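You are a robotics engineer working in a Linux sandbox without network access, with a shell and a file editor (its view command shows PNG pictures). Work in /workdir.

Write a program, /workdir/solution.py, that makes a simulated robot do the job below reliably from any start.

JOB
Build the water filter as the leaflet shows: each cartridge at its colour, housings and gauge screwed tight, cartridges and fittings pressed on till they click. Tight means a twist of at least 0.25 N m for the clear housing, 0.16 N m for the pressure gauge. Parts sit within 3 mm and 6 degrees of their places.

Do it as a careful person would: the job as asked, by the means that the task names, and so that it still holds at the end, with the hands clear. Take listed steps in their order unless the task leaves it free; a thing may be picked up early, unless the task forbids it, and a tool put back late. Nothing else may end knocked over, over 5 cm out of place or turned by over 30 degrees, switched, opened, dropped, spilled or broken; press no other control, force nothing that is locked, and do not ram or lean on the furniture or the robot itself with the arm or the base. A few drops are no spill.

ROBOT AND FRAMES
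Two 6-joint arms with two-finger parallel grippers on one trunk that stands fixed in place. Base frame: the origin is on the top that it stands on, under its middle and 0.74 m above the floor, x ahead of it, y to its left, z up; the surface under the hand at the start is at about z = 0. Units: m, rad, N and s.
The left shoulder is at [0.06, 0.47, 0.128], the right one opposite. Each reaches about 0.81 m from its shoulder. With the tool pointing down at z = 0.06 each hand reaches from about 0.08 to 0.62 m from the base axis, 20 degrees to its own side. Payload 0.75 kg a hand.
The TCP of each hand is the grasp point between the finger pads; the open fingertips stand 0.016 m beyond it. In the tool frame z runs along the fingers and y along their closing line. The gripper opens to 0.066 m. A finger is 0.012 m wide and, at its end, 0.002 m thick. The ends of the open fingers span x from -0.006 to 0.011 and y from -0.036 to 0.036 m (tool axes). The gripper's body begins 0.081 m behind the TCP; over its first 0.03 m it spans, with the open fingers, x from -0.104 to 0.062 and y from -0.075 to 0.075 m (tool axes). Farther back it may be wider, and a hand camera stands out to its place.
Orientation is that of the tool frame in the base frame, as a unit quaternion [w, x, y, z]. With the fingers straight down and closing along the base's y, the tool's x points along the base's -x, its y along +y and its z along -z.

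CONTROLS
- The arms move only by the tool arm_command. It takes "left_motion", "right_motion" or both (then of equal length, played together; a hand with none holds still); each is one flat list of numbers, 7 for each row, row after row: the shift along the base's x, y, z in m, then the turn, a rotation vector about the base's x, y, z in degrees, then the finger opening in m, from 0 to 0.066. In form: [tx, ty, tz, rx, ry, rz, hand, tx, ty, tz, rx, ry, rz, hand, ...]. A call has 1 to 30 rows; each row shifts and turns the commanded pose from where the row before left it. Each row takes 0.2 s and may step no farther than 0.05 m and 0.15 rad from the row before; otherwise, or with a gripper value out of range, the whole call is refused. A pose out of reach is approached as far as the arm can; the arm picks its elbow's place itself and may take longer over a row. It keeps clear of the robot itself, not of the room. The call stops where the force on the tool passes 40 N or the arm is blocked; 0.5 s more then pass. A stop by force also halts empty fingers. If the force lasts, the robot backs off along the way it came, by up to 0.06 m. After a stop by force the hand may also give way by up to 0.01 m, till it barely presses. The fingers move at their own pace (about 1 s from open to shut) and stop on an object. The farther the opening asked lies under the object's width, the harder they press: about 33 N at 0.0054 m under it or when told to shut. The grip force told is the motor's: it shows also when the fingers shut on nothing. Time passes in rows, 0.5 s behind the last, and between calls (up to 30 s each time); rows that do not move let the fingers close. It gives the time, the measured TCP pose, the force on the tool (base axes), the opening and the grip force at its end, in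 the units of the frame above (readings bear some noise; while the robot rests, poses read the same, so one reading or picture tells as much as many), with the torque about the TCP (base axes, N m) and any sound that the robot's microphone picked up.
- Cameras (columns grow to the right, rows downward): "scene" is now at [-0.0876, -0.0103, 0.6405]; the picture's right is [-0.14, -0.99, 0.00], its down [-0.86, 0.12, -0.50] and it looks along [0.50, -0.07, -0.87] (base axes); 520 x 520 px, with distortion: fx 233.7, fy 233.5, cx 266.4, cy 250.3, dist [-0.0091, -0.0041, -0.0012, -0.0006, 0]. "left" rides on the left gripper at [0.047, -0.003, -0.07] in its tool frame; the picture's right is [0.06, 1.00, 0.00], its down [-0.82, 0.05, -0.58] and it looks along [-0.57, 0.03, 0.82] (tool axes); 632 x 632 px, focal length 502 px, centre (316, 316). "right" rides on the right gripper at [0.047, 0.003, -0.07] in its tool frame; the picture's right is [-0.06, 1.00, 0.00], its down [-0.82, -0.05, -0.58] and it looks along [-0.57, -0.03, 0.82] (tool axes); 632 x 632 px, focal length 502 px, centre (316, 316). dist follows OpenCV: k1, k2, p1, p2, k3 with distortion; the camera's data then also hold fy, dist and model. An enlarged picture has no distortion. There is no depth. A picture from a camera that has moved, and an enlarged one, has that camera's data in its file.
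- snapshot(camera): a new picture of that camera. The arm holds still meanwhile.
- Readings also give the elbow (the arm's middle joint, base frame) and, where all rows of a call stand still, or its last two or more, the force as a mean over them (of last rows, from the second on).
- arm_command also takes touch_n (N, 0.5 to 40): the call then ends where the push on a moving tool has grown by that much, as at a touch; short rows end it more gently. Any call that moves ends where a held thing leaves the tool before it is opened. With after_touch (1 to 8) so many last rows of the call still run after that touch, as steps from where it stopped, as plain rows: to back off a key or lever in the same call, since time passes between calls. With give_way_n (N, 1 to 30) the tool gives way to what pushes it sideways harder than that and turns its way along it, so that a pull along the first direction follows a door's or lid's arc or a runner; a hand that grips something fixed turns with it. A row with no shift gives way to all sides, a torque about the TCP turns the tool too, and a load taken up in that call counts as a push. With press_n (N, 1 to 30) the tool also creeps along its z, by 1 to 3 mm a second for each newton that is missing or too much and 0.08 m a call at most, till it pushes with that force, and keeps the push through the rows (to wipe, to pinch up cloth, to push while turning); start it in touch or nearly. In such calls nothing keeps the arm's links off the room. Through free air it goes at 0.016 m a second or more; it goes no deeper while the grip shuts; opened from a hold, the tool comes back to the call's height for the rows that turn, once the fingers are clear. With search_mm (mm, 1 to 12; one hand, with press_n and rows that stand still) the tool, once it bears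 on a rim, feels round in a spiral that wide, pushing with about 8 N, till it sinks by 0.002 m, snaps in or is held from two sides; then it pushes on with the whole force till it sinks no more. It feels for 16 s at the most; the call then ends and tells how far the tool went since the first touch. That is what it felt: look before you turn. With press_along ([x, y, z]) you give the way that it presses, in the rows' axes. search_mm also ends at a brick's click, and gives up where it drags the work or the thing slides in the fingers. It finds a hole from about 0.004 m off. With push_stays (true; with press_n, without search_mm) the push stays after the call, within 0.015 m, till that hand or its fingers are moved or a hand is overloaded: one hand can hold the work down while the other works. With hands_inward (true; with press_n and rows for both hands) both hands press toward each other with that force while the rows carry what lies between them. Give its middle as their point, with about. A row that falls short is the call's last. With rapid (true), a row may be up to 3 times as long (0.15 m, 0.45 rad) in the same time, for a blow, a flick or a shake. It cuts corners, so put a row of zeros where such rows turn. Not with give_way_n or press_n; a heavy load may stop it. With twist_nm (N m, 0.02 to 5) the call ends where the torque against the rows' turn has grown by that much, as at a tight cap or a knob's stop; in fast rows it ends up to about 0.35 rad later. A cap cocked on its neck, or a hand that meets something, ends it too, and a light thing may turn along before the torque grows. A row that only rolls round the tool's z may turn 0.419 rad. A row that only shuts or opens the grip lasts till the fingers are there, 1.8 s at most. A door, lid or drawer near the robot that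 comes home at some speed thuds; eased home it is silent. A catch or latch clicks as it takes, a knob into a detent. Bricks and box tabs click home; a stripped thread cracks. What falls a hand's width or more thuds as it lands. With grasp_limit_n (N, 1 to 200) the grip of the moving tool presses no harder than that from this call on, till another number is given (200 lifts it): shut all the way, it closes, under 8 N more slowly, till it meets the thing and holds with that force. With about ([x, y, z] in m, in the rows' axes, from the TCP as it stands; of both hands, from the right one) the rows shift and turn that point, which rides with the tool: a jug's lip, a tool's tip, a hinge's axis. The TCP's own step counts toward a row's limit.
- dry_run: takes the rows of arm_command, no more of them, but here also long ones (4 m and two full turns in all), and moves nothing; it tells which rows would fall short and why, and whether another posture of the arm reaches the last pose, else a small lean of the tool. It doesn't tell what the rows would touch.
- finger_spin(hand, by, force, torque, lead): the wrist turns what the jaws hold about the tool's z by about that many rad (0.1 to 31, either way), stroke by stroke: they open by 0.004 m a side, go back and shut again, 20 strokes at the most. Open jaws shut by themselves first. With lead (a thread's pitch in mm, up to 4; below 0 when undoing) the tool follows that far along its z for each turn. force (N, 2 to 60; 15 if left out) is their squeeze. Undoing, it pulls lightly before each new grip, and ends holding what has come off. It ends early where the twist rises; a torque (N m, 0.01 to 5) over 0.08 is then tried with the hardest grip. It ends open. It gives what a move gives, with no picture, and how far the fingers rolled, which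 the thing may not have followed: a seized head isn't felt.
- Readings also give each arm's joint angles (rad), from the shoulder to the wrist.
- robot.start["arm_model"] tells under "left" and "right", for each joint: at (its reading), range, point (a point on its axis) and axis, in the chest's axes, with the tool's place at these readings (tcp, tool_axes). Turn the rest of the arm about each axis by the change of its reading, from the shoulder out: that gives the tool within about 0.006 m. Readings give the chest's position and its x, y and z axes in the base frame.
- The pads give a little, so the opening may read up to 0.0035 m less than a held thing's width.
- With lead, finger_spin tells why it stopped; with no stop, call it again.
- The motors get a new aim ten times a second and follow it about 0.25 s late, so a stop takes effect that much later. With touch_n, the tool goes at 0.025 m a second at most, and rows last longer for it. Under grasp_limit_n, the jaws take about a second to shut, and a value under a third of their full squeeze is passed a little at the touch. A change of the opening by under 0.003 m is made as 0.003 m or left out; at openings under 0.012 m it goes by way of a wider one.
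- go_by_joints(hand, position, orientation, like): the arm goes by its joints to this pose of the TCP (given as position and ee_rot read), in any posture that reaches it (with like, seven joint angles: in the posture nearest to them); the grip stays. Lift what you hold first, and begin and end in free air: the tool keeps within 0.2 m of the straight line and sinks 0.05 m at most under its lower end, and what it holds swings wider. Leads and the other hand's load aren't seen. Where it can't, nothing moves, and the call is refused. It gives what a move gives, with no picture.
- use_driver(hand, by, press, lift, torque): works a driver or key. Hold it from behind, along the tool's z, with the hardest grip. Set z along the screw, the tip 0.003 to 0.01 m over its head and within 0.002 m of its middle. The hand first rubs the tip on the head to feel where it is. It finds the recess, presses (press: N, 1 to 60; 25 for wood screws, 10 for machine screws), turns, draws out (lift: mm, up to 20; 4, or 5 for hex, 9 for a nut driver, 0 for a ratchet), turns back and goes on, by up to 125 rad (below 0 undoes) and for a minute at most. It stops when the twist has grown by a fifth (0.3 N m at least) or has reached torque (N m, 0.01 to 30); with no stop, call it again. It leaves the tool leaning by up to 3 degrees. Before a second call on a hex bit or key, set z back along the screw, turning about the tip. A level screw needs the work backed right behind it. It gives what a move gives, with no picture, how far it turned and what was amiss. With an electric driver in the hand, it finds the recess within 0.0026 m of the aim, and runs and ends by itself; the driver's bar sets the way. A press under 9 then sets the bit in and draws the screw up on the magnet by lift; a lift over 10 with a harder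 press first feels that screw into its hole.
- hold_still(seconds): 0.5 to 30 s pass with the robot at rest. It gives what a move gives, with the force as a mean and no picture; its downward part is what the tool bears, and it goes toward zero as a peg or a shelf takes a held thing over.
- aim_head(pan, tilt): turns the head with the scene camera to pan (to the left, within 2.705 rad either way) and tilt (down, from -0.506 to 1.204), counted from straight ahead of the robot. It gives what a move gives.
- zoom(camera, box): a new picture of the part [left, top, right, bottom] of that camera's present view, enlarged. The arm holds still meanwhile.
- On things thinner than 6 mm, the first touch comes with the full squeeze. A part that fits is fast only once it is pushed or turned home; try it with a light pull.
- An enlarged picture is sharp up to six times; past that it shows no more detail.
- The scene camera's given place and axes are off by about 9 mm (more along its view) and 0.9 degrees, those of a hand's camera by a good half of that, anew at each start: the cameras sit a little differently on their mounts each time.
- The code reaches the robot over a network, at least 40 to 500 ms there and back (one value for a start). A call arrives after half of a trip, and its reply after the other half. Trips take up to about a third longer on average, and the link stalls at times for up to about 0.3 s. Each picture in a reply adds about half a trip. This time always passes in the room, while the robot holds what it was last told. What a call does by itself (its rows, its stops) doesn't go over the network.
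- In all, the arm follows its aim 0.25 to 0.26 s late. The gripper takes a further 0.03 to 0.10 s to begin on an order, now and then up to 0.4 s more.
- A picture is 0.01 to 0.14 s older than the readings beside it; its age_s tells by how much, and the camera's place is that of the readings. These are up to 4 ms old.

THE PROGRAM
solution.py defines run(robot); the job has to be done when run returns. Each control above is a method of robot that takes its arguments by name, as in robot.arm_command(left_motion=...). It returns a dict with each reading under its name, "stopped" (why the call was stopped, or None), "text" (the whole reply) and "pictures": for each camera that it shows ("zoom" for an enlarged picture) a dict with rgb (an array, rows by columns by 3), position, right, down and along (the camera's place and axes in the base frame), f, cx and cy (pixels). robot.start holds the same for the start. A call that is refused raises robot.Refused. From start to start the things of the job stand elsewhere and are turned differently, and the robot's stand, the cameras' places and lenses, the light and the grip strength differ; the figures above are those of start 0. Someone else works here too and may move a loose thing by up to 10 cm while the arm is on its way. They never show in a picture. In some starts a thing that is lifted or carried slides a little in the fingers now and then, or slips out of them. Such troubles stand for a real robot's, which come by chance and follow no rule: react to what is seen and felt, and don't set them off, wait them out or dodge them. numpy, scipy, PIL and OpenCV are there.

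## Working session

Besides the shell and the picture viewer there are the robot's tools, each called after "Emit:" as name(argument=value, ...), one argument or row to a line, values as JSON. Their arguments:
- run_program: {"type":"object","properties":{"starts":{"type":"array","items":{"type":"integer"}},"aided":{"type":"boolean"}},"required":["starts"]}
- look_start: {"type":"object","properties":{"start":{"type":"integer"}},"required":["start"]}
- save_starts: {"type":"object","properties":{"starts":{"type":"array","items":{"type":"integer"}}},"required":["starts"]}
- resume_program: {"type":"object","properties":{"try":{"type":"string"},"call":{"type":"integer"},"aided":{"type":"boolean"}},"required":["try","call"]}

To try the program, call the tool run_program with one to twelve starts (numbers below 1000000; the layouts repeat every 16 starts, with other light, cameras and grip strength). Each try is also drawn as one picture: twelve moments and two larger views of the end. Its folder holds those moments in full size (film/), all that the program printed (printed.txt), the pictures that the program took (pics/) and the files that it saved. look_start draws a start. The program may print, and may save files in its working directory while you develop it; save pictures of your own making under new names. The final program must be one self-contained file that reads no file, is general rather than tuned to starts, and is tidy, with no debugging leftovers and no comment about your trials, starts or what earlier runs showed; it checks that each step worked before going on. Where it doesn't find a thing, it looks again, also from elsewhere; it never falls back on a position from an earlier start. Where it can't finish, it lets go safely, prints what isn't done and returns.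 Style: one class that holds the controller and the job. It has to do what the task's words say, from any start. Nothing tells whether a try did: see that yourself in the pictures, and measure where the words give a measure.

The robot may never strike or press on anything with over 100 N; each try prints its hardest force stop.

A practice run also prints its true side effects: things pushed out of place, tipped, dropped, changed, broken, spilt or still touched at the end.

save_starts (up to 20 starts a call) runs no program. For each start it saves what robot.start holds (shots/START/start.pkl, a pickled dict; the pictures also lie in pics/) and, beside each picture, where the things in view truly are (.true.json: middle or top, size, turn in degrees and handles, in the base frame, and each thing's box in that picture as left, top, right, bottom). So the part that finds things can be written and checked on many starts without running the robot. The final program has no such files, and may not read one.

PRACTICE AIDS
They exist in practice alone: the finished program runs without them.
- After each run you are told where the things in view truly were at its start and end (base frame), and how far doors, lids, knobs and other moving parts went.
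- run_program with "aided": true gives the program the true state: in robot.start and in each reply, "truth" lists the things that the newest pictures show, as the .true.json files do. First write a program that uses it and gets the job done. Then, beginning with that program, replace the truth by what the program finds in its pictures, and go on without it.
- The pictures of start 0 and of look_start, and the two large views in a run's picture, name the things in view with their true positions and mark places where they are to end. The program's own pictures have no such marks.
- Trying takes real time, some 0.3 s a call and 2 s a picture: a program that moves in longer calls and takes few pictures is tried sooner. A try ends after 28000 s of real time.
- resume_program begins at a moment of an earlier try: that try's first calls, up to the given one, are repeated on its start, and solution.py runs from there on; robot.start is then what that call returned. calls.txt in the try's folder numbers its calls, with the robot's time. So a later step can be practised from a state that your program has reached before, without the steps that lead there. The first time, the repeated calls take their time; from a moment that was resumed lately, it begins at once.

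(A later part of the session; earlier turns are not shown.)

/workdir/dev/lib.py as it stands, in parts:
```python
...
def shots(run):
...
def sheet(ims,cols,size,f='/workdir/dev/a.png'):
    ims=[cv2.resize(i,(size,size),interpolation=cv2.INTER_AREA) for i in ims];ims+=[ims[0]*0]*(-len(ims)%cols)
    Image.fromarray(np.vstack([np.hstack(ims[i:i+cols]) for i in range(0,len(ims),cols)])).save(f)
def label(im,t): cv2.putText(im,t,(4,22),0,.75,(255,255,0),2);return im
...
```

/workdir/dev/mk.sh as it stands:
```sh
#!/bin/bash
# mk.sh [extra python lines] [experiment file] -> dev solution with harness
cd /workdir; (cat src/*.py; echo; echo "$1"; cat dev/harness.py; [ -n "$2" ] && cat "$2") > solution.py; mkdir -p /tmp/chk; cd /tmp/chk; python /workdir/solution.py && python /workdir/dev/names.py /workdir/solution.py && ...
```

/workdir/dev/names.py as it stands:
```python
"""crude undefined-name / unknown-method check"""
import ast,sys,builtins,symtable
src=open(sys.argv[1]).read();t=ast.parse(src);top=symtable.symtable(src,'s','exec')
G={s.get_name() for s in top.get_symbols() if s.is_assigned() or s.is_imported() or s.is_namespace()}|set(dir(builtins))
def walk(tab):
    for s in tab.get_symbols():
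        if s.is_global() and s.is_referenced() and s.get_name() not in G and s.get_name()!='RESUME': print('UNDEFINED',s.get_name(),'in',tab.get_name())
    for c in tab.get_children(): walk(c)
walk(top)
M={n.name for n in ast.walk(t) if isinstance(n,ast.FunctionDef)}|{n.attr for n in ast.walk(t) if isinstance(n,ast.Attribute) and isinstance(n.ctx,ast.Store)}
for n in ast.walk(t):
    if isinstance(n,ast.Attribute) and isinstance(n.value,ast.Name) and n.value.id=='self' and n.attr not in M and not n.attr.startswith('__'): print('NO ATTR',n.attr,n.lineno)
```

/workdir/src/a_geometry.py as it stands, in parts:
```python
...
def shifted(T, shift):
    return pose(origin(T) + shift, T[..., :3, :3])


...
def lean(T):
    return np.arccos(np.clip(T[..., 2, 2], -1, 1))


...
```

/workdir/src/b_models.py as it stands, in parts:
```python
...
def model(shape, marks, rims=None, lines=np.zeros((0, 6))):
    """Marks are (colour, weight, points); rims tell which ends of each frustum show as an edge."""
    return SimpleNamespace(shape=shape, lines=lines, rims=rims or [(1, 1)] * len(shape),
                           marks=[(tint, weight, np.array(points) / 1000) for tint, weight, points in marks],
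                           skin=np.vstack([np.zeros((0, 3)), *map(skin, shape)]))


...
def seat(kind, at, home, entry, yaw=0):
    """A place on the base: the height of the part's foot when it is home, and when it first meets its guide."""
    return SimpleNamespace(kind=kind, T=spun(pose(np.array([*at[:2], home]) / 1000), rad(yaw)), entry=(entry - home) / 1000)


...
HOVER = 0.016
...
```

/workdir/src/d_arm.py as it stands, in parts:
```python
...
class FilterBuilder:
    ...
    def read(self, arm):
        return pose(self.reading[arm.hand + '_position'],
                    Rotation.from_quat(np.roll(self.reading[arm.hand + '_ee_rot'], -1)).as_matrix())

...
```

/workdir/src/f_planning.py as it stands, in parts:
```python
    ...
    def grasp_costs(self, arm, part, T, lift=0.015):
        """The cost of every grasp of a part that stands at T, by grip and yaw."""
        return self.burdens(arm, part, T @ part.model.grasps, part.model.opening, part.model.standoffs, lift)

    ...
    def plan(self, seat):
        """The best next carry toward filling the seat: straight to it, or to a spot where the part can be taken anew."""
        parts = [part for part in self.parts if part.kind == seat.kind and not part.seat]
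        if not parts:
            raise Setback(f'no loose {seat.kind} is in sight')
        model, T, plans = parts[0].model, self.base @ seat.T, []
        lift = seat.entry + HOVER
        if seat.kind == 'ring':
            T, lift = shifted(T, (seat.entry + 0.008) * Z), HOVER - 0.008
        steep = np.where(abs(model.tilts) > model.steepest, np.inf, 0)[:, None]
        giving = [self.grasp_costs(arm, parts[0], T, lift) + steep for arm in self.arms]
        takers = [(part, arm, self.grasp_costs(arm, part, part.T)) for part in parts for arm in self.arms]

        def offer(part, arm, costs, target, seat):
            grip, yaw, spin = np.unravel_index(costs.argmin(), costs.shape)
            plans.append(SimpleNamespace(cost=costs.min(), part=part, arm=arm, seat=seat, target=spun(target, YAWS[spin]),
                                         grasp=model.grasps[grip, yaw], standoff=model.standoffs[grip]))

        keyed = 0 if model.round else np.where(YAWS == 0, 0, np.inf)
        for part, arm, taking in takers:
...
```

Emit:
run_program(
  starts=[0,1,2,3,4,5],
  aided=true,
)

```text
start 0: the program ran to its end; ended at 290 s after 157 calls; force stops 0; side effects: none; picture: runs/026_start0/film.png
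truly, at the start (base frame, m): red seal ring middle [0.487, 0.001, 0.015], turned -79.0 degrees; red seal ring middle [0.501, -0.07, 0.015], turned -79.0 degrees; red seal ring middle [0.514, -0.141, 0.015], turned -79.0 degrees; white cartridge middle [0.298, 0.215, 0.044], turned 166.0 degrees; clear housing middle [0.238, -0.279, 0.064], turned -127.0 degrees; black cartridge middle [0.246, 0.097, 0.044], turned -93.0 degrees; clear housing middle [0.384, -0.32, 0.064], turned -69.0 degrees; green cartridge middle [0.456, 0.182, 0.044], turned 101.0 degrees; clear housing middle [0.516, -0.246, 0.064], turned 97.0 degrees; inlet elbow middle [0.174, 0.29, 0.018], turned 120.0 degrees; blue knob middle [0.492, -0.335, 0.014], turned -11.0 degrees; swan neck spout middle [0.294, -0.445, 0.07], turned 174.0 degrees; yellow month wheel middle [0.174, 0.22, 0.007], turned -121.0 degrees; pressure gauge middle [0.354, 0.334, 0.017], turned -21.0 degrees; filter base middle [0.365, -0.05, 0.035], turned -90.0 degrees; ring rest middle [0.501, -0.07, 0.006], turned -79.0 degrees
truly, at the end (base frame, m): red seal ring middle [0.389, -0.136, 0.05], turned -59.0 degrees; red seal ring middle [0.381, -0.045, 0.05], turned -133.0 degrees; red seal ring middle [0.379, 0.034, 0.051], turned -57.0 degrees; white cartridge middle [0.298, 0.215, 0.044], turned 166.0 degrees; clear housing middle [0.238, -0.279, 0.064], turned -127.0 degrees; black cartridge middle [0.246, 0.097, 0.044], turned -93.0 degrees; clear housing middle [0.384, -0.32, 0.064], turned -69.0 degrees; green cartridge middle [0.456, 0.182, 0.044], turned 101.0 degrees; clear housing middle [0.516, -0.246, 0.064], turned 97.0 degrees; inlet elbow middle [0.174, 0.29, 0.018], turned 120.0 degrees; blue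 knob middle [0.492, -0.335, 0.014], turned -11.0 degrees; swan neck spout middle [0.294, -0.445, 0.07], turned 174.0 degrees; yellow month wheel middle [0.174, 0.22, 0.007], turned -121.0 degrees; pressure gauge middle [0.354, 0.334, 0.017], turned -21.0 degrees; filter base middle [0.365, -0.05, 0.035], turned -90.0 degrees; ring rest middle [0.5, -0.07, 0.006], turned -79.0 degrees
cpu 31

start 1: the program ran to its end; ended at 295 s after 170 calls; force stops 0; side effects: none; picture: runs/026_start1/film.png
truly, at the start (base frame, m): red seal ring middle [0.475, 0.054, 0.015], turned -75.0 degrees; red seal ring middle [0.494, -0.015, 0.015], turned -75.0 degrees; red seal ring middle [0.513, -0.085, 0.015], turned -75.0 degrees; white cartridge middle [0.212, 0.302, 0.044], turned 68.0 degrees; clear housing middle [0.225, -0.388, 0.064], turned -47.0 degrees; black cartridge middle [0.164, 0.109, 0.044], turned -165.0 degrees; clear housing middle [0.237, -0.268, 0.064], turned -133.0 degrees; green cartridge middle [0.385, 0.249, 0.044], turned 101.0 degrees; clear housing middle [0.454, -0.22, 0.064], turned 11.0 degrees; inlet elbow middle [0.085, 0.193, 0.018], turned 46.0 degrees; blue knob middle [0.126, -0.218, 0.014], turned 171.0 degrees; swan neck spout middle [0.452, -0.369, 0.07], turned 27.0 degrees; yellow month wheel middle [0.325, 0.267, 0.007], turned 88.0 degrees; pressure gauge middle [0.367, 0.37, 0.017], turned 90.0 degrees; scrap tray middle [0.405, -0.64, 0.011], turned -90.0 degrees; valve cartridge middle [0.305, -0.67, 0.03], turned -90.0 degrees
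truly, at the end (base frame, m): red seal ring middle [0.329, 0.078, 0.05], turned -29.0 degrees; red seal ring middle [0.34, -0.084, 0.05], turned -62.0 degrees; red seal ring middle [0.348, -0.001, 0.05], turned -23.0 degrees; white cartridge middle [0.212, 0.302, 0.044], turned 68.0 degrees; clear housing middle [0.225, -0.388, 0.064], turned -47.0 degrees; black cartridge middle [0.164, 0.109, 0.044], turned -165.0 degrees; clear housing middle [0.237, -0.268, 0.064], turned -133.0 degrees; green cartridge middle [0.385, 0.249, 0.044], turned 101.0 degrees; clear housing middle [0.454, -0.22, 0.064], turned 11.0 degrees; inlet elbow middle [0.085, 0.193, 0.018], turned 46.0 degrees; blue knob middle [0.126, -0.218, 0.014], turned 171.0 degrees; swan neck spout middle [0.452, -0.369, 0.07], turned 27.0 degrees; yellow month wheel middle [0.325, 0.267, 0.007], turned 88.0 degrees; pressure gauge middle [0.367, 0.37, 0.017], turned 90.0 degrees; filter base middle [0.315, 0.0, 0.035], turned -90.0 degrees; ring rest middle [0.493, -0.017, 0.006], turned -75.0 degrees
cpu 33

start 2: the program ran to its end; ended at 285 s after 170 calls; force stops 0; side effects: none; picture: runs/026_start2/film.png
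truly, at the start (base frame, m): red seal ring middle [0.449, -0.014, 0.015], turned -78.0 degrees; red seal ring middle [0.464, -0.084, 0.015], turned -78.0 degrees; red seal ring middle [0.479, -0.155, 0.015], turned -78.0 degrees; white cartridge middle [0.213, 0.296, 0.044], turned 139.0 degrees; clear housing middle [0.116, -0.274, 0.064], turned 18.0 degrees; black cartridge middle [0.095, 0.18, 0.044], turned -46.0 degrees; clear housing middle [0.295, -0.295, 0.064], turned -19.0 degrees; green cartridge middle [0.31, 0.26, 0.044], turned -154.0 degrees; clear housing middle [0.438, -0.252, 0.064], turned 136.0 degrees; inlet elbow middle [0.394, 0.263, 0.018], turned 179.0 degrees; blue knob middle [0.375, -0.394, 0.014], turned 100.0 degrees; swan neck spout middle [0.085, -0.098, 0.07], turned 148.0 degrees; yellow month wheel middle [0.132, 0.044, 0.007], turned 42.0 degrees; pressure gauge middle [0.422, 0.429, 0.017], turned -165.0 degrees; filter base middle [0.315, 0.0, 0.035], turned -90.0 degrees; ring rest middle [0.464, -0.084, 0.006], turned -78.0 degrees
truly, at the end (base frame, m): red seal ring middle [0.34, 0.087, 0.05], turned -120.0 degrees; red seal ring middle [0.331, 0.003, 0.05], turned -74.0 degrees; red seal ring middle [0.328, -0.078, 0.05], turned -71.0 degrees; white cartridge middle [0.213, 0.296, 0.044], turned 139.0 degrees; clear housing middle [0.116, -0.274, 0.064], turned 18.0 degrees; black cartridge middle [0.095, 0.18, 0.044], turned -46.0 degrees; clear housing middle [0.295, -0.295, 0.064], turned -19.0 degrees; green cartridge middle [0.31, 0.26, 0.044], turned -154.0 degrees; clear housing middle [0.438, -0.252, 0.064], turned 136.0 degrees; inlet elbow middle [0.394, 0.263, 0.018], turned 179.0 degrees; blue knob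 middle [0.375, -0.394, 0.014], turned 100.0 degrees; swan neck spout middle [0.085, -0.098, 0.07], turned 148.0 degrees; yellow month wheel middle [0.132, 0.044, 0.007], turned 42.0 degrees; pressure gauge middle [0.422, 0.429, 0.017], turned -165.0 degrees; filter base middle [0.315, 0.0, 0.035], turned -90.0 degrees; ring rest middle [0.462, -0.087, 0.006], turned -78.0 degrees
cpu 33

start 3: the program ran to its end; ended at 254 s after 164 calls; force stops 0; side effects: none; picture: runs/026_start3/film.png
truly, at the start (base frame, m): red seal ring middle [0.481, 0.057, 0.015], turned -75.0 degrees; red seal ring middle [0.5, -0.013, 0.015], turned -75.0 degrees; red seal ring middle [0.519, -0.082, 0.015], turned -75.0 degrees; white cartridge middle [0.353, 0.248, 0.044], turned -25.0 degrees; clear housing middle [0.223, -0.364, 0.064], turned 161.0 degrees; black cartridge middle [0.19, 0.16, 0.044], turned -118.0 degrees; clear housing middle [0.256, -0.252, 0.064], turned -148.0 degrees; green cartridge middle [0.435, 0.226, 0.044], turned -99.0 degrees; clear housing middle [0.501, -0.202, 0.064], turned -30.0 degrees; inlet elbow middle [0.247, 0.423, 0.018], turned 104.0 degrees; blue knob middle [0.118, 0.036, 0.014], turned 105.0 degrees; swan neck spout middle [0.112, -0.166, 0.07], turned 138.0 degrees; yellow month wheel middle [0.177, 0.234, 0.007], turned 157.0 degrees; pressure gauge middle [0.283, 0.326, 0.017], turned 55.0 degrees; foot flange middle [0.305, -0.58, 0.006], turned -90.0 degrees; scrap tray middle [0.405, -0.64, 0.011], turned -90.0 degrees
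truly, at the end (base frame, m): red seal ring middle [0.333, 0.08, 0.049], turned -21.0 degrees; red seal ring middle [0.345, -0.083, 0.05], turned -65.0 degrees; red seal ring middle [0.33, 0.005, 0.05], turned -82.0 degrees; white cartridge middle [0.353, 0.248, 0.044], turned -25.0 degrees; clear housing middle [0.223, -0.364, 0.064], turned 161.0 degrees; black cartridge middle [0.19, 0.16, 0.044], turned -118.0 degrees; clear housing middle [0.256, -0.252, 0.064], turned -148.0 degrees; green cartridge middle [0.435, 0.226, 0.044], turned -99.0 degrees; clear housing middle [0.501, -0.202, 0.064], turned -30.0 degrees; inlet elbow middle [0.247, 0.423, 0.018], turned 104.0 degrees; blue knob middle [0.118, 0.036, 0.014], turned 105.0 degrees; swan neck spout middle [0.112, -0.166, 0.07], turned 138.0 degrees; yellow month wheel middle [0.177, 0.234, 0.007], turned 157.0 degrees; pressure gauge middle [0.283, 0.326, 0.017], turned 55.0 degrees; filter base middle [0.315, 0.0, 0.035], turned -90.0 degrees; ring rest middle [0.5, -0.013, 0.006], turned -75.0 degrees
cpu 32

start 4: the program ran to its end; ended at 275 s after 164 calls; force stops 0; side effects: none; picture: runs/026_start4/film.png
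truly, at the start (base frame, m): red seal ring middle [0.54, -0.013, 0.015], turned -93.0 degrees; red seal ring middle [0.536, -0.084, 0.015], turned -93.0 degrees; red seal ring middle [0.531, -0.156, 0.015], turned -93.0 degrees; white cartridge middle [0.331, 0.273, 0.044], turned -148.0 degrees; clear housing middle [0.207, -0.241, 0.064], turned -25.0 degrees; black cartridge middle [0.256, 0.207, 0.044], turned -44.0 degrees; clear housing middle [0.26, -0.343, 0.064], turned -61.0 degrees; green cartridge middle [0.445, 0.196, 0.044], turned 124.0 degrees; clear housing middle [0.498, -0.248, 0.064], turned -87.0 degrees; inlet elbow middle [0.207, 0.397, 0.018], turned -48.0 degrees; blue knob middle [0.425, -0.465, 0.014], turned -32.0 degrees; swan neck spout middle [0.393, -0.311, 0.07], turned 117.0 degrees; yellow month wheel middle [0.185, 0.296, 0.007], turned -155.0 degrees; pressure gauge middle [0.479, 0.384, 0.017], turned -106.0 degrees; filter base middle [0.365, -0.05, 0.035], turned -90.0 degrees; ring rest middle [0.536, -0.084, 0.006], turned -93.0 degrees
truly, at the end (base frame, m): red seal ring middle [0.392, -0.135, 0.05], turned -82.0 degrees; red seal ring middle [0.39, -0.053, 0.05], turned -60.0 degrees; red seal ring middle [0.375, 0.033, 0.05], turned -58.0 degrees; white cartridge middle [0.331, 0.273, 0.044], turned -148.0 degrees; clear housing middle [0.207, -0.241, 0.064], turned -25.0 degrees; black cartridge middle [0.256, 0.207, 0.044], turned -44.0 degrees; clear housing middle [0.26, -0.343, 0.064], turned -61.0 degrees; green cartridge middle [0.445, 0.196, 0.044], turned 124.0 degrees; clear housing middle [0.498, -0.248, 0.064], turned -87.0 degrees; inlet elbow middle [0.207, 0.397, 0.018], turned -48.0 degrees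; blue knob middle [0.425, -0.465, 0.014], turned -32.0 degrees; swan neck spout middle [0.393, -0.311, 0.07], turned 117.0 degrees; yellow month wheel middle [0.185, 0.296, 0.007], turned -155.0 degrees; pressure gauge middle [0.479, 0.384, 0.017], turned -106.0 degrees; filter base middle [0.365, -0.05, 0.035], turned -90.0 degrees; ring rest middle [0.535, -0.083, 0.006], turned -94.0 degrees
cpu 30

start 5: the program ran to its end; ended at 282 s after 173 calls; force stops 0; side effects: none; picture: runs/026_start5/film.png
truly, at the start (base frame, m): red seal ring middle [0.491, -0.039, 0.015], turned -97.0 degrees; red seal ring middle [0.482, -0.11, 0.015], turned -97.0 degrees; red seal ring middle [0.474, -0.182, 0.015], turned -97.0 degrees; white cartridge middle [0.282, 0.247, 0.044], turned -64.0 degrees; clear housing middle [0.168, -0.224, 0.064], turned 137.0 degrees; black cartridge middle [0.148, 0.065, 0.044], turned 117.0 degrees; clear housing middle [0.145, -0.328, 0.064], turned -67.0 degrees; green cartridge middle [0.388, 0.203, 0.044], turned -13.0 degrees; clear housing middle [0.296, -0.302, 0.064], turned 119.0 degrees; inlet elbow middle [0.285, 0.336, 0.018], turned 44.0 degrees; blue knob middle [0.348, -0.445, 0.014], turned 109.0 degrees; swan neck spout middle [0.55, -0.307, 0.07], turned -6.0 degrees; yellow month wheel middle [0.165, 0.281, 0.007], turned -91.0 degrees; pressure gauge middle [0.425, 0.392, 0.017], turned -137.0 degrees; filter base middle [0.315, -0.05, 0.035], turned -90.0 degrees; ring rest middle [0.482, -0.11, 0.006], turned -97.0 degrees
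truly, at the end (base frame, m): red seal ring middle [0.342, -0.135, 0.05], turned -69.0 degrees; red seal ring middle [0.341, -0.052, 0.05], turned -74.0 degrees; red seal ring middle [0.329, 0.031, 0.05], turned -25.0 degrees; white cartridge middle [0.282, 0.247, 0.044], turned -64.0 degrees; clear housing middle [0.168, -0.224, 0.064], turned 137.0 degrees; black cartridge middle [0.148, 0.065, 0.044], turned 117.0 degrees; clear housing middle [0.145, -0.328, 0.064], turned -67.0 degrees; green cartridge middle [0.388, 0.203, 0.044], turned -13.0 degrees; clear housing middle [0.296, -0.302, 0.064], turned 119.0 degrees; inlet elbow middle [0.285, 0.336, 0.018], turned 44.0 degrees; blue knob middle [0.348, -0.445, 0.014], turned 109.0 degrees; swan neck spout middle [0.55, -0.307, 0.07], turned -6.0 degrees; yellow month wheel middle [0.165, 0.281, 0.007], turned -91.0 degrees; pressure gauge middle [0.425, 0.392, 0.017], turned -137.0 degrees; filter base middle [0.315, -0.05, 0.035], turned -90.0 degrees; ring rest middle [0.482, -0.11, 0.006], turned -97.0 degrees
cpu 34
```

```bash
cd /workdir && sed -n 1,45p runs/026_start1/trace.txt | cut -c1-150; grep -h -E "VAR|peek|inspect" runs/026_start{0,2}/trace.txt | cut -c1-150
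```

```text
32   calibrate left [-0.   0.3  0.1  1.4 -0.1  1.3] [-8.3 -0.6 9.4] [11.7 9.1 -0.9] q0.75
57   calibrate right [ 0.3  0.5  0.1 -4.3 -1.7 -1.4] [0.9 -2.1 0.4] [2.0 10.2 3.3] q0.71
59 == ring t115 cpu19
69   survey missing [] q0.08
69   plan left ring at [0.487 0.06 ] tilt0 c3.3 seat
72   locate err[0.2 0.1 0.3] lean0/0 q0.89
80   settle [-0.2 -1.0 -1.0]
87   check_hold err[0.4 0.9 -0.5] lean2/1 w0.0056 q0.97
87   base_in [0.0 0.0 -0.6] q0.64
87 VAR 1
90   settle [-0.3 -0.4 -0.7]
92   settle [0.7 -0.7 -0.2]
95 peek [-4.5 0.4 -3.2][12.  0.] [-4.5 0.6 -3.4][12.  0.] err[-0.1 0.7 -0.8] lean12/13 w0.0056
98 peek [-2.0 -0.8 -4.5][5. 0.] [-2.1 -0.5 -4.8][5. 1.] err[0.2 -0.0 -0.1] lean5/6 w0.0056
103   base_in [0.0 0.0 -0.8] q0.75
103   inspect rel[-5.0 -2.8 15.1] err[-0.5 0.3 0.9] lean32/32 q0.75
103 RESULT False
103 == ring t190 cpu29
106   survey missing [] q0.55
106   plan right ring at [ 0.525 -0.08 ] tilt8 c3.4 seat
110   locate err[-1.9 0.5 0.6] lean0/0 q0.85
115   settle [0.8 0.1 -0.3]
122   check_hold err[-2.7 -0.6 0.5] lean1/0 w0.0056 q0.94
122   base_in [0.0 0.0 -0.5] q0.62
122 VAR 2
126   settle [0.9 0.0 -0.0]
128   settle [-1.0 -0.1 0.9]
131 peek [-1.5 -0.4 -0.1][8. 1.] [-1.6 -0.9 0.2][8. 1.] err[-0.6 -0.3 0.9] lean8/8 w0.0056
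134 peek [-5.7 -1.5 -2.8][8. 1.] [-6.3 -2.1 -2.5][9. 1.] err[0.2 0.2 0.2] lean9/9 w0.0056
139   base_in [0.0 0.0 -0.2] q0.73
139   inspect rel[11.5 -1.6 15.4] err[0.1 -0.8 1.3] lean30/30 q0.73
139 RESULT False
139 == ring t247 cpu32
142   survey missing [] q0.55
142   plan right ring at [ 0.507 -0.01 ] tilt16 c4.2 seat
146   locate err[-0.4 0.5 0.7] lean0/0 q0.86
150   settle [0.2 0.1 -0.5]
156   check_hold err[0.4 -0.5 0.6] lean2/2 w0.0056 q0.90
156   base_in [0.0 0.0 -0.2] q0.53
156 VAR 0
158   settle [-0.2 -0.3 -0.4]
159   settle [0.3 -0.1 0.1]
162 peek [-1.6 1.4 -1.7][8. 0.] [-1.1 1.6 -1.5][7. 0.] err[-0.8 -0.8 0.5] lean8/8 w0.0056
165 peek [-2.6 -0.9 -7.0][ 8. -0.] [-2.3 -0.6 -6.9][ 7. -0.] err[-0.5 -0.8 1.1] lean7/7 w0.0056
170   base_in [0.0 0.0 0.5] q0.66
74 VAR 0
82 peek [-2.1 0.2 -4.4][8. 0.] [-2.3 0.5 -4.6][8. 0.] err[0.4 0.6 -0.6] lean8/8 w0.0058
85 peek [-2.4 0.4 -5.0][ 8. -0.] [-2.4 0.7 -5.2][8. 0.] err[0.3 -0.3 -1.2] lean8/8 w0.0058
90   inspect rel[-4.3 1.5 14.7] err[0.0 -0.0 -0.5] lean32/32 q0.73
109 VAR 1
117 peek [-2.0 -0.1 -1.3][12. -0.] [-1.6 -0.0 -1.6][12.  0.] err[0.4 -0.9 -1.0] lean12/13 w0.0054
120 peek [-3.1 2.1 -4.5][ 5. -0.] [-2.8 2.3 -4.3][5. 0.] err[0.6 -1.0 -0.7] lean5/5 w0.0054
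125   inspect rel[-3.2 3.9 14.6] err[-0.3 0.2 0.4] lean32/32 q0.77
142 VAR 2
149 peek [-3.5 0.1 -2.3][8. 0.] [-3.6 0.4 -2.7][ 9. -0.] err[0.2 -0.6 0.1] lean9/9 w0.0048
152 peek [-3.2 0.6 -7.4][ 8. -0.] [-3.3 0.6 -7.8][ 8. -1.] err[0.0 -0.6 -0.1] lean8/9 w0.0048
157   inspect rel[3.2 -3.1 15.2] err[0.4 -0.2 1.0] lean31/31 q0.73
82 VAR 1
89 peek [-1.4 0.1 -3.0][12. -0.] [-1.4 -0.1 -2.8][12. -0.] err[0.4 -0.3 -0.5] lean12/12 w0.0059
92 peek [-3.5 -0.3 -6.5][5. 0.] [-4.0 -0.4 -6.3][5. 0.] err[1.0 0.2 -0.9] lean5/5 w0.0059
97   inspect rel[4.3 3.7 13.9] err[0.5 -0.1 -0.2] lean31/31 q0.48
119 VAR 2
126 peek [-5.8 -0.4 3.1][ 8. -0.] [-5.7 -0.3 2.8][8. 0.] err[-0.1 -0.7 -0.1] lean8/9 w0.0058
129 peek [-4.5 -0.1 -8.2][8. 0.] [-4.4 -0.5 -7.7][ 9. -0.] err[-0.2 -0.7 0.3] lean9/9 w0.0058
134   inspect rel[-2.9 1.7 14.9] err[-0.3 -0.5 0.7] lean31/31 q0.73
152 VAR 0
162 peek [-2.5 -0.3 -0.8][8. 0.] [-2.6 -0.3 -0.9][ 8. -0.] err[0.6 -0.5 -0.8] lean8/9 w0.0054
165 peek [-3.3 1.0 -7.6][ 8. -0.] [-3.5 0.5 -7.4][ 9. -0.] err[0.4 -0.3 -0.3] lean9/9 w0.0054
170   inspect rel[-5.1 3.3 15.0] err[0.4 0.3 0.9] lean32/32 q0.75
```

```bash
cd /workdir/dev && cat > t30.py <<'E'
from t24 import *
ims=[]
for run,ids in(('026_start0',(149,152,157)),('026_start2',(89,92,97))):
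    for s in shots(run):
        if s.i in ids:
            im=s.pic['rgb'].copy();red=(im[...,0]>1.8*im[...,1].astype(float))[:450]
            ims.append(label(im[:480,:480].copy() if np.nonzero(red)[1].mean()<316 else im[:480,152:].copy(),f'{run} {s.i}'))
sheet(ims,3,480)
E
python t30.py; grep -A14 "^142 VAR" ../runs/026_start0/trace.txt | cut -c1-200
```

```text
142 VAR 2
145   settle [0.2 -0.3 -0.7]
146   settle [-0.8 0.4 1.0]
149 peek [-3.5 0.1 -2.3][8. 0.] [-3.6 0.4 -2.7][ 9. -0.] err[0.2 -0.6 0.1] lean9/9 w0.0048
152 peek [-3.2 0.6 -7.4][ 8. -0.] [-3.3 0.6 -7.8][ 8. -1.] err[0.0 -0.6 -0.1] lean8/9 w0.0048
157   base_in [0.0 0.0 -0.3] q0.73
157   inspect rel[3.2 -3.1 15.2] err[0.4 -0.2 1.0] lean31/31 q0.73
157 RESULT False
```

View /workdir/dev/a.png

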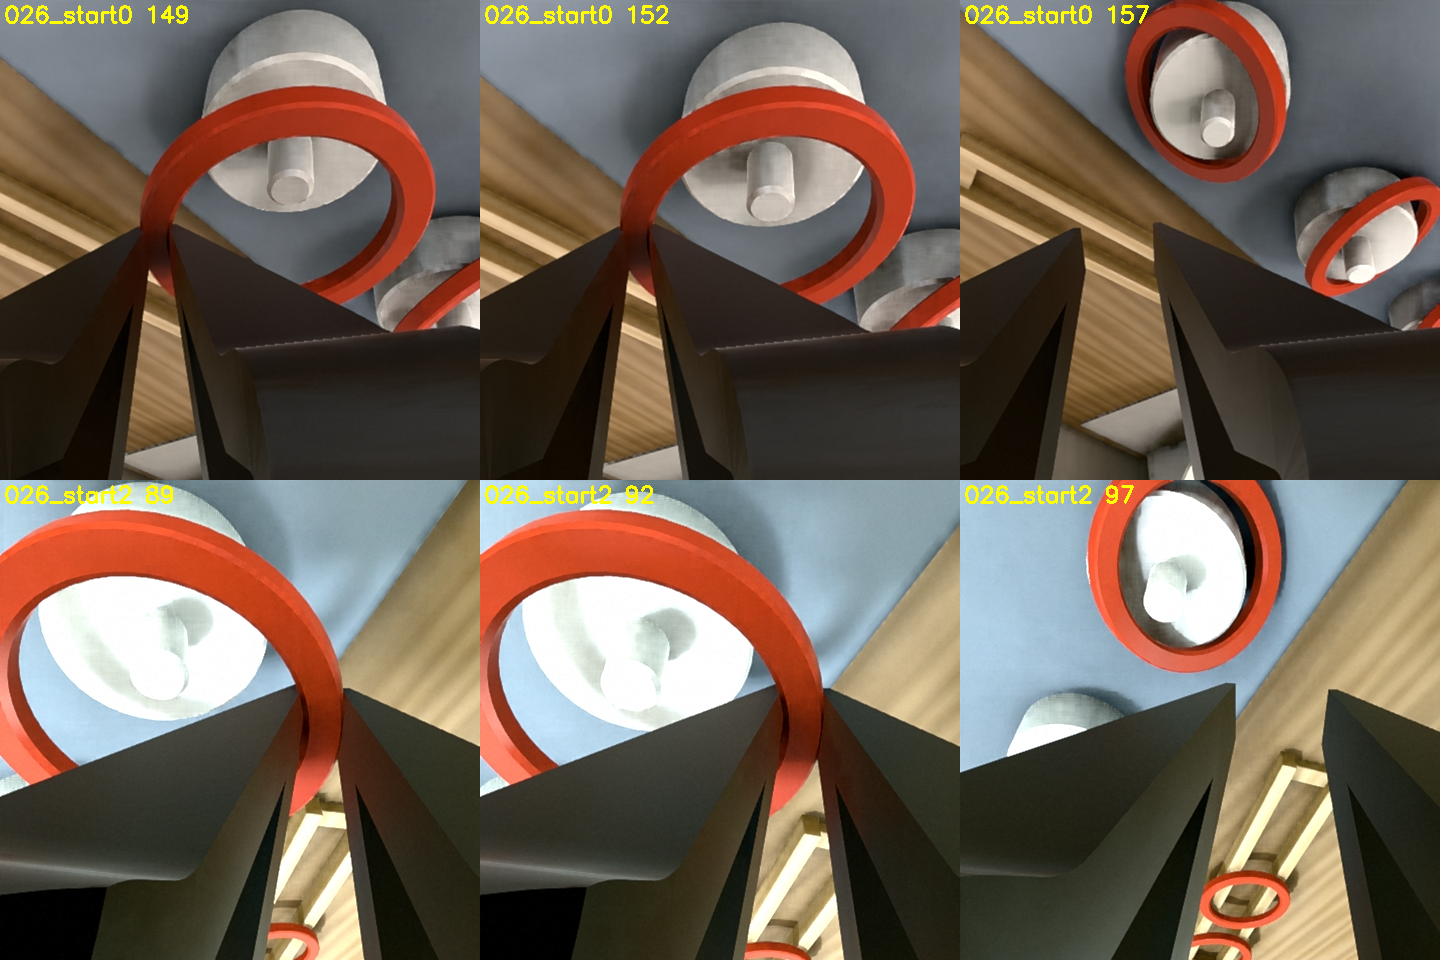

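```bash
cd /workdir && python - <<'E'
p='src/f_planning.py';s=open(p).read()
old=s[s.index("        lift = seat.entry + HOVER\n"):s.index("        takers = [(part, arm, self.grasp_costs(arm, part, part.T))")]
new='''        dropped = seat.entry + 0.008 if seat.kind == 'ring' else 0
        steep = np.where(abs(model.tilts) > model.steepest, np.inf, 0)[:, None]
        giving = [self.grasp_costs(arm, parts[0], shifted(T, dropped * Z), seat.entry + HOVER - dropped) + steep
                  for arm in self.arms]
'''
s=s.replace(old,new);open(p,'w').write(s)
E
dev/mk.sh "" dev/x2.py
```

```text
1428 /workdir/solution.py
```

Emit:
run_program(
  starts=[0,1,2,3,4,5],
  aided=true,
)

```text
start 0: the program ran to its end; ended at 318 s after 171 calls; force stops 0; side effects: none; picture: runs/027_start0/film.png
truly, at the start (base frame, m): red seal ring middle [0.487, 0.001, 0.015], turned -79.0 degrees; red seal ring middle [0.501, -0.07, 0.015], turned -79.0 degrees; red seal ring middle [0.514, -0.141, 0.015], turned -79.0 degrees; white cartridge middle [0.298, 0.215, 0.044], turned 166.0 degrees; clear housing middle [0.238, -0.279, 0.064], turned -127.0 degrees; black cartridge middle [0.246, 0.097, 0.044], turned -93.0 degrees; clear housing middle [0.384, -0.32, 0.064], turned -69.0 degrees; green cartridge middle [0.456, 0.182, 0.044], turned 101.0 degrees; clear housing middle [0.516, -0.246, 0.064], turned 97.0 degrees; inlet elbow middle [0.174, 0.29, 0.018], turned 120.0 degrees; blue knob middle [0.492, -0.335, 0.014], turned -11.0 degrees; swan neck spout middle [0.294, -0.445, 0.07], turned 174.0 degrees; yellow month wheel middle [0.174, 0.22, 0.007], turned -121.0 degrees; pressure gauge middle [0.354, 0.334, 0.017], turned -21.0 degrees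; filter base middle [0.365, -0.05, 0.035], turned -90.0 degrees; ring rest middle [0.501, -0.07, 0.006], turned -79.0 degrees
truly, at the end (base frame, m): red seal ring middle [0.382, -0.132, 0.036], turned -75.0 degrees; red seal ring middle [0.386, -0.051, 0.05], turned -120.0 degrees; red seal ring middle [0.386, 0.031, 0.05], turned -51.0 degrees; white cartridge middle [0.298, 0.215, 0.044], turned 166.0 degrees; clear housing middle [0.238, -0.279, 0.064], turned -127.0 degrees; black cartridge middle [0.246, 0.097, 0.044], turned -93.0 degrees; clear housing middle [0.384, -0.32, 0.064], turned -69.0 degrees; green cartridge middle [0.456, 0.182, 0.044], turned 101.0 degrees; clear housing middle [0.516, -0.246, 0.064], turned 97.0 degrees; inlet elbow middle [0.174, 0.29, 0.018], turned 120.0 degrees; blue knob middle [0.492, -0.335, 0.014], turned -11.0 degrees; swan neck spout middle [0.294, -0.445, 0.07], turned 174.0 degrees; yellow month wheel middle [0.174, 0.22, 0.007], turned -121.0 degrees; pressure gauge middle [0.354, 0.334, 0.017], turned -21.0 degrees; filter base middle [0.363, -0.051, 0.035], turned -91.0 degrees; ring rest middle [0.5, -0.066, 0.006], turned -80.0 degrees
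cpu 34

start 1: the program ran to its end; ended at 276 s after 154 calls; force stops 0; side effects: none; picture: runs/027_start1/film.png
truly, at the start (base frame, m): red seal ring middle [0.475, 0.054, 0.015], turned -75.0 degrees; red seal ring middle [0.494, -0.015, 0.015], turned -75.0 degrees; red seal ring middle [0.513, -0.085, 0.015], turned -75.0 degrees; white cartridge middle [0.212, 0.302, 0.044], turned 68.0 degrees; clear housing middle [0.225, -0.388, 0.064], turned -47.0 degrees; black cartridge middle [0.164, 0.109, 0.044], turned -165.0 degrees; clear housing middle [0.237, -0.268, 0.064], turned -133.0 degrees; green cartridge middle [0.385, 0.249, 0.044], turned 101.0 degrees; clear housing middle [0.454, -0.22, 0.064], turned 11.0 degrees; inlet elbow middle [0.085, 0.193, 0.018], turned 46.0 degrees; blue knob middle [0.126, -0.218, 0.014], turned 171.0 degrees; swan neck spout middle [0.452, -0.369, 0.07], turned 27.0 degrees; yellow month wheel middle [0.325, 0.267, 0.007], turned 88.0 degrees; pressure gauge middle [0.367, 0.37, 0.017], turned 90.0 degrees; scrap tray middle [0.405, -0.64, 0.011], turned -90.0 degrees; valve cartridge middle [0.305, -0.67, 0.03], turned -90.0 degrees
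truly, at the end (base frame, m): red seal ring middle [0.334, 0.082, 0.036], turned -21.0 degrees; red seal ring middle [0.494, -0.016, 0.015], turned -75.0 degrees; red seal ring middle [0.333, 0.002, 0.05], turned -28.0 degrees; white cartridge middle [0.212, 0.302, 0.044], turned 68.0 degrees; clear housing middle [0.225, -0.388, 0.064], turned -47.0 degrees; black cartridge middle [0.164, 0.109, 0.044], turned -165.0 degrees; clear housing middle [0.237, -0.268, 0.064], turned -133.0 degrees; green cartridge middle [0.385, 0.249, 0.044], turned 101.0 degrees; clear housing middle [0.454, -0.22, 0.064], turned 11.0 degrees; inlet elbow middle [0.085, 0.193, 0.018], turned 46.0 degrees; blue knob middle [0.126, -0.218, 0.014], turned 171.0 degrees; swan neck spout middle [0.452, -0.369, 0.07], turned 27.0 degrees; yellow month wheel middle [0.325, 0.267, 0.007], turned 88.0 degrees; pressure gauge middle [0.367, 0.37, 0.017], turned 90.0 degrees; ring rest middle [0.494, -0.016, 0.006], turned -75.0 degrees; filter base middle [0.315, 0.0, 0.035], turned -90.0 degrees
cpu 33

start 2: the program ran to its end; ended at 302 s after 175 calls; force stops 0; side effects: none; picture: runs/027_start2/film.png
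truly, at the start (base frame, m): red seal ring middle [0.449, -0.014, 0.015], turned -78.0 degrees; red seal ring middle [0.464, -0.084, 0.015], turned -78.0 degrees; red seal ring middle [0.479, -0.155, 0.015], turned -78.0 degrees; white cartridge middle [0.213, 0.296, 0.044], turned 139.0 degrees; clear housing middle [0.116, -0.274, 0.064], turned 18.0 degrees; black cartridge middle [0.095, 0.18, 0.044], turned -46.0 degrees; clear housing middle [0.295, -0.295, 0.064], turned -19.0 degrees; green cartridge middle [0.31, 0.26, 0.044], turned -154.0 degrees; clear housing middle [0.438, -0.252, 0.064], turned 136.0 degrees; inlet elbow middle [0.394, 0.263, 0.018], turned 179.0 degrees; blue knob middle [0.375, -0.394, 0.014], turned 100.0 degrees; swan neck spout middle [0.085, -0.098, 0.07], turned 148.0 degrees; yellow month wheel middle [0.132, 0.044, 0.007], turned 42.0 degrees; pressure gauge middle [0.422, 0.429, 0.017], turned -165.0 degrees; filter base middle [0.315, 0.0, 0.035], turned -90.0 degrees; ring rest middle [0.464, -0.084, 0.006], turned -78.0 degrees
truly, at the end (base frame, m): red seal ring middle [0.147, 0.118, 0.003], turned -138.0 degrees; red seal ring middle [0.334, 0.0, 0.049], turned -68.0 degrees; red seal ring middle [0.338, -0.081, 0.049], turned -50.0 degrees; white cartridge middle [0.213, 0.296, 0.044], turned 139.0 degrees; clear housing middle [0.116, -0.274, 0.064], turned 18.0 degrees; black cartridge middle [0.095, 0.18, 0.044], turned -46.0 degrees; clear housing middle [0.295, -0.295, 0.064], turned -19.0 degrees; green cartridge middle [0.31, 0.26, 0.044], turned -154.0 degrees; clear housing middle [0.438, -0.252, 0.064], turned 136.0 degrees; inlet elbow middle [0.394, 0.263, 0.018], turned 179.0 degrees; blue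 knob middle [0.375, -0.394, 0.014], turned 100.0 degrees; swan neck spout middle [0.085, -0.098, 0.07], turned 148.0 degrees; yellow month wheel middle [0.132, 0.044, 0.007], turned 42.0 degrees; pressure gauge middle [0.422, 0.429, 0.017], turned -165.0 degrees; filter base middle [0.315, 0.0, 0.035], turned -90.0 degrees; ring rest middle [0.464, -0.088, 0.006], turned -78.0 degrees
cpu 39

start 3: the program ran to its end; ended at 296 s after 183 calls; force stops 0; side effects: none; picture: runs/027_start3/film.png
truly, at the start (base frame, m): red seal ring middle [0.481, 0.057, 0.015], turned -75.0 degrees; red seal ring middle [0.5, -0.013, 0.015], turned -75.0 degrees; red seal ring middle [0.519, -0.082, 0.015], turned -75.0 degrees; white cartridge middle [0.353, 0.248, 0.044], turned -25.0 degrees; clear housing middle [0.223, -0.364, 0.064], turned 161.0 degrees; black cartridge middle [0.19, 0.16, 0.044], turned -118.0 degrees; clear housing middle [0.256, -0.252, 0.064], turned -148.0 degrees; green cartridge middle [0.435, 0.226, 0.044], turned -99.0 degrees; clear housing middle [0.501, -0.202, 0.064], turned -30.0 degrees; inlet elbow middle [0.247, 0.423, 0.018], turned 104.0 degrees; blue knob middle [0.118, 0.036, 0.014], turned 105.0 degrees; swan neck spout middle [0.112, -0.166, 0.07], turned 138.0 degrees; yellow month wheel middle [0.177, 0.234, 0.007], turned 157.0 degrees; pressure gauge middle [0.283, 0.326, 0.017], turned 55.0 degrees; foot flange middle [0.305, -0.58, 0.006], turned -90.0 degrees; scrap tray middle [0.405, -0.64, 0.011], turned -90.0 degrees
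truly, at the end (base frame, m): red seal ring middle [0.326, 0.081, 0.036], turned -14.0 degrees; red seal ring middle [0.33, -0.083, 0.036], turned -52.0 degrees; red seal ring middle [0.328, -0.001, 0.036], turned -85.0 degrees; white cartridge middle [0.353, 0.248, 0.044], turned -25.0 degrees; clear housing middle [0.223, -0.364, 0.064], turned 161.0 degrees; black cartridge middle [0.19, 0.16, 0.044], turned -118.0 degrees; clear housing middle [0.256, -0.252, 0.064], turned -148.0 degrees; green cartridge middle [0.435, 0.226, 0.044], turned -99.0 degrees; clear housing middle [0.501, -0.202, 0.064], turned -30.0 degrees; inlet elbow middle [0.247, 0.423, 0.018], turned 104.0 degrees; blue knob middle [0.118, 0.036, 0.014], turned 105.0 degrees; swan neck spout middle [0.112, -0.166, 0.07], turned 138.0 degrees; yellow month wheel middle [0.177, 0.234, 0.007], turned 157.0 degrees; pressure gauge middle [0.283, 0.326, 0.017], turned 55.0 degrees; filter base middle [0.309, -0.001, 0.035], turned -89.0 degrees; ring rest middle [0.5, -0.014, 0.006], turned -75.0 degrees
cpu 35

start 4: the program ran to its end; ended at 162 s after 86 calls; force stops 2, the hardest at 40 N; side effects: wf seal2 is still touched; picture: runs/027_start4/film.png
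truly, at the start (base frame, m): red seal ring middle [0.54, -0.013, 0.015], turned -93.0 degrees; red seal ring middle [0.536, -0.084, 0.015], turned -93.0 degrees; red seal ring middle [0.531, -0.156, 0.015], turned -93.0 degrees; white cartridge middle [0.331, 0.273, 0.044], turned -148.0 degrees; clear housing middle [0.207, -0.241, 0.064], turned -25.0 degrees; black cartridge middle [0.256, 0.207, 0.044], turned -44.0 degrees; clear housing middle [0.26, -0.343, 0.064], turned -61.0 degrees; green cartridge middle [0.445, 0.196, 0.044], turned 124.0 degrees; clear housing middle [0.498, -0.248, 0.064], turned -87.0 degrees; inlet elbow middle [0.207, 0.397, 0.018], turned -48.0 degrees; blue knob middle [0.425, -0.465, 0.014], turned -32.0 degrees; swan neck spout middle [0.393, -0.311, 0.07], turned 117.0 degrees; yellow month wheel middle [0.185, 0.296, 0.007], turned -155.0 degrees; pressure gauge middle [0.479, 0.384, 0.017], turned -106.0 degrees; filter base middle [0.365, -0.05, 0.035], turned -90.0 degrees; ring rest middle [0.536, -0.084, 0.006], turned -93.0 degrees
truly, at the end (base frame, m): red seal ring middle [0.54, -0.012, 0.015], turned -93.0 degrees; red seal ring middle [0.535, -0.084, 0.015], turned -93.0 degrees; red seal ring middle [0.191, 0.033, 0.031], turned -74.0 degrees; white cartridge middle [0.331, 0.273, 0.044], turned -148.0 degrees; clear housing middle [0.207, -0.241, 0.064], turned -25.0 degrees; black cartridge middle [0.256, 0.207, 0.044], turned -44.0 degrees; clear housing middle [0.26, -0.343, 0.064], turned -61.0 degrees; green cartridge middle [0.445, 0.196, 0.044], turned 124.0 degrees; clear housing middle [0.498, -0.248, 0.064], turned -87.0 degrees; inlet elbow middle [0.207, 0.397, 0.018], turned -48.0 degrees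; blue knob middle [0.425, -0.465, 0.014], turned -32.0 degrees; swan neck spout middle [0.393, -0.311, 0.07], turned 117.0 degrees; yellow month wheel middle [0.185, 0.296, 0.007], turned -155.0 degrees; pressure gauge middle [0.479, 0.384, 0.017], turned -106.0 degrees; filter base middle [0.296, -0.061, 0.035], turned -74.0 degrees; ring rest middle [0.535, -0.084, 0.006], turned -93.0 degrees
cpu 30

start 5: the program ran to its end; ended at 260 s after 157 calls; force stops 0; side effects: none; picture: runs/027_start5/film.png
truly, at the start (base frame, m): red seal ring middle [0.491, -0.039, 0.015], turned -97.0 degrees; red seal ring middle [0.482, -0.11, 0.015], turned -97.0 degrees; red seal ring middle [0.474, -0.182, 0.015], turned -97.0 degrees; white cartridge middle [0.282, 0.247, 0.044], turned -64.0 degrees; clear housing middle [0.168, -0.224, 0.064], turned 137.0 degrees; black cartridge middle [0.148, 0.065, 0.044], turned 117.0 degrees; clear housing middle [0.145, -0.328, 0.064], turned -67.0 degrees; green cartridge middle [0.388, 0.203, 0.044], turned -13.0 degrees; clear housing middle [0.296, -0.302, 0.064], turned 119.0 degrees; inlet elbow middle [0.285, 0.336, 0.018], turned 44.0 degrees; blue knob middle [0.348, -0.445, 0.014], turned 109.0 degrees; swan neck spout middle [0.55, -0.307, 0.07], turned -6.0 degrees; yellow month wheel middle [0.165, 0.281, 0.007], turned -91.0 degrees; pressure gauge middle [0.425, 0.392, 0.017], turned -137.0 degrees; filter base middle [0.315, -0.05, 0.035], turned -90.0 degrees; ring rest middle [0.482, -0.11, 0.006], turned -97.0 degrees
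truly, at the end (base frame, m): red seal ring middle [0.491, -0.038, 0.015], turned -97.0 degrees; red seal ring middle [0.334, -0.13, 0.05], turned -89.0 degrees; red seal ring middle [0.337, -0.052, 0.05], turned -97.0 degrees; white cartridge middle [0.282, 0.247, 0.044], turned -64.0 degrees; clear housing middle [0.168, -0.224, 0.064], turned 137.0 degrees; black cartridge middle [0.148, 0.065, 0.044], turned 117.0 degrees; clear housing middle [0.145, -0.328, 0.064], turned -67.0 degrees; green cartridge middle [0.388, 0.203, 0.044], turned -13.0 degrees; clear housing middle [0.296, -0.302, 0.064], turned 119.0 degrees; inlet elbow middle [0.285, 0.336, 0.018], turned 44.0 degrees; blue knob middle [0.348, -0.445, 0.014], turned 109.0 degrees; swan neck spout middle [0.55, -0.307, 0.07], turned -6.0 degrees; yellow month wheel middle [0.165, 0.281, 0.007], turned -91.0 degrees; pressure gauge middle [0.425, 0.392, 0.017], turned -137.0 degrees; filter base middle [0.315, -0.05, 0.035], turned -90.0 degrees; ring rest middle [0.483, -0.109, 0.006], turned -97.0 degrees
cpu 36
```

```bash
cd /workdir && cat > dev/rs.sh <<'E'
#!/bin/bash
for f in runs/$1_*/trace.txt; do grep -h -E "VAR|peek|inspect|SETB|RESULT" $f | sed -E 's/^[0-9]+ +//; s/peek \[[^]]*\]\[[^]]*\] //; s/ err\[[^]]*\]//; s/ w0.*//; s/inspect rel/=>/; s/ q0.*//; s/ lean[0-9]+\// L/' | tr '\n' ' ' | sed 's/RESULT \([A-Za-z]*\) /\1\n/g'; done
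E
chmod +x dev/rs.sh; dev/rs.sh 027
```

```text
VAR 0 [1.2 -0.9 -1.7][ 8. -0.] L8 [0.2 -0.6 -2.5][ 7. -0.] L8 =>[1.0 -0.1 14.2] L24 False
VAR 1 [2.9 0.6 -1.3][11.  0.] L11 [0.9 0.5 -1.5][2. 1.] L4 =>[1.8 0.1 17.5] L29 False
VAR 2 [0.3 0.1 -0.5][8. 0.] L8 [0.3 -0.6 -0.5][7. 0.] L7 =>[-0.7 -0.4 4.2] L0 SETBACK the right arm stopped: stopped in row 4 (right hand): the held thing left the tool; the commanded pose is now the measured one VAR 1 [-0.2 -0.2 -2.1][12.  0.] L13 [-0.8 -0.0 -4.3][ 8. -2.] L6 =>[-0.6 0.1 -0.1] L0 False
VAR 2 [-0.2 0.1 -1.5][ 7. -0.] L8 [-0.5 -0.1 -2.3][ 7. -0.] L8 =>[-1.0 0.7 14.8] L27 False
SETBACK the fingers did not get round the ring SETBACK the base is not where it was VAR 1 [4.2 -0.6 -1.4][12. -1.] L13 [-1.5 -0.7 1.2][ 5. -1.] L6 =>[-0.2 -0.1 13.1] L20 False
VAR 2 [-0.6 0.1 -0.8][9. 0.] L8 [-0.9 0.4 -5.5][7. 2.] L8 =>[1.6 0.4 14.4] L29 False
VAR 0 [0.7 0.4 -1.8][7. 5.] L8 [0.4 -0.1 -3.8][6. 3.] L5 =>[-0.1 0.4 14.1] L18 SETBACK the left arm stopped: stopped in row 4 (left hand): the held thing left the tool; the commanded pose is now the measured one VAR 1 [-2.1 -1.9 -0.1][10.  1.] L11 [-2.6 -1.5 -1.3][4. 1.] L4 =>[0.3 0.0 13.2] L19 SETBACK the right arm stopped: stopped in row 4 (right hand): the held thing left the tool; the commanded pose is now the measured one VAR 2 [-2.3 3.1 -1.0][ 5. -2.] L5 [-2.1 2.6 -1.6][ 6. -1.] L5 =>[-0.1 -1.7 12.5] L0 False
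SETBACK the base is not where it was SETBACK the base is not where it was VAR 2 [-0.1 0.8 -0.7][ 8. -0.] L8 [-0.3 0.6 -1.7][6. 1.] L7 =>[1.5 -1.6 14.6] L30 False
VAR 0 [-0.7 -0.3 -1.9][8. 0.] L8 [-1.0 -0.6 -1.7][ 8. -0.] L8 =>[-0.6 0.3 14.5] L23 False
```

```bash
cd /workdir && sed -n 3,30p runs/027_start4/trace.txt | cut -c1-170; echo; sed -n 3,16p runs/027_start2/trace.txt | cut -c1-170;echo; sed -n 3,12p runs/027_start5/trace.txt | cut -c1-170; echo; grep -B7 -A4 SETB runs/027_start1/trace.txt | cut -c1-170; grep -A9 "^.*VAR 0" runs/027_start3/trace.txt | cut -c1-170
```

```text
53 == ring t100 cpu19
63   survey missing [] q-0.23
63   plan right ring at [ 0.545 -0.15 ] tilt8 c3.6 seat
67   locate err[1.4 -0.9 1.4] lean0/0 q0.84
70   settle [-0.1 0.3 -1.1]
77   check_hold err[0.9 0.7 0.2] lean1/1 w0.0060 q0.92
77 SETBACK the base is not where it was
81     arm_ row 7 (right hand): the force on the tool passed its limit at 40 N (the readings are from after
86     arm_ row 5 (right hand): the force on the tool passed its limit at 40 N (the readings are from after

59 == ring t114 cpu22
77   survey missing [] q0.55
77   plan left ring at [ 0.447 -0.012] tilt8 c3.6 seat
80   locate err[-0.7 -1.3 0.2] lean0/0 q0.89
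88   settle [0.6 1.1 -2.3]
95   check_hold err[-0.7 0.2 -0.1] lean1/0 w0.0058 q0.97
95 SETBACK the base is not where it was
100   settle [0.1 0.1 -0.7]
103 == ring t197 cpu35
106   survey missing [] q0.31
106   plan right ring at [ 0.46  -0.083] tilt0 c3.1 seat
110   locate err[0.1 -0.3 0.9] lean0/0 q0.83
116   settle [-0.7 -0.3 0.2]
123   check_hold err[-0.1 0.3 0.2] lean1/3 w0.0056 q0.96

59 == ring t109 cpu23
69   survey missing [] q0.00
69   plan right ring at [ 0.477 -0.168] tilt0 c3.1 seat
72   locate err[-0.5 0.5 1.2] lean0/0 q0.89
76   settle [0.0 -0.2 -1.0]
83   check_hold err[-0.2 -0.1 0.3] lean0/1 w0.0057 q0.96
83 SETBACK the base is not where it was
88   settle [-0.7 -0.1 0.7]
91 == ring t168 cpu33
95   survey missing [] q0.38

138   inspect rel[-1.0 0.7 14.8] err[-0.1 -0.4 0.8] lean26/27 q0.38
138 RESULT False
138 == ring t249 cpu33
141   survey missing [] q0.55
141   plan right ring at [ 0.507 -0.01 ] tilt16 c4.2 seat
145   locate err[-1.1 -0.2 0.9] lean0/0 q0.86
153   settle [1.6 1.4 6.2]
154 SETBACK the fingers did not get round the ring
83 VAR 0
85   settle [-0.7 0.3 -1.0]
86   settle [-0.2 0.5 -0.0]
89 peek [0.6 0.6 -1.1][8. 0.] [0.7 0.4 -1.8][7. 5.] err[-0.3 0.7 0.3] lean8/8 w0.0058
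92 peek [-0.0 0.1 -3.9][ 8. -0.] [0.4 -0.1 -3.8][6. 3.] err[-0.3 0.0 -0.6] lean7/5 w0.0061
97   base_in [0.0 0.0 -0.4] q0.83
97   inspect rel[-0.1 0.4 14.1] err[-0.1 0.3 1.2] lean18/18 q0.83
97 == ring t164 cpu32
102   settle [0.0 0.0 -0.6]
105     arm_ row 4 (left hand): the held thing left the tool; the commanded pose is now the measured one
```

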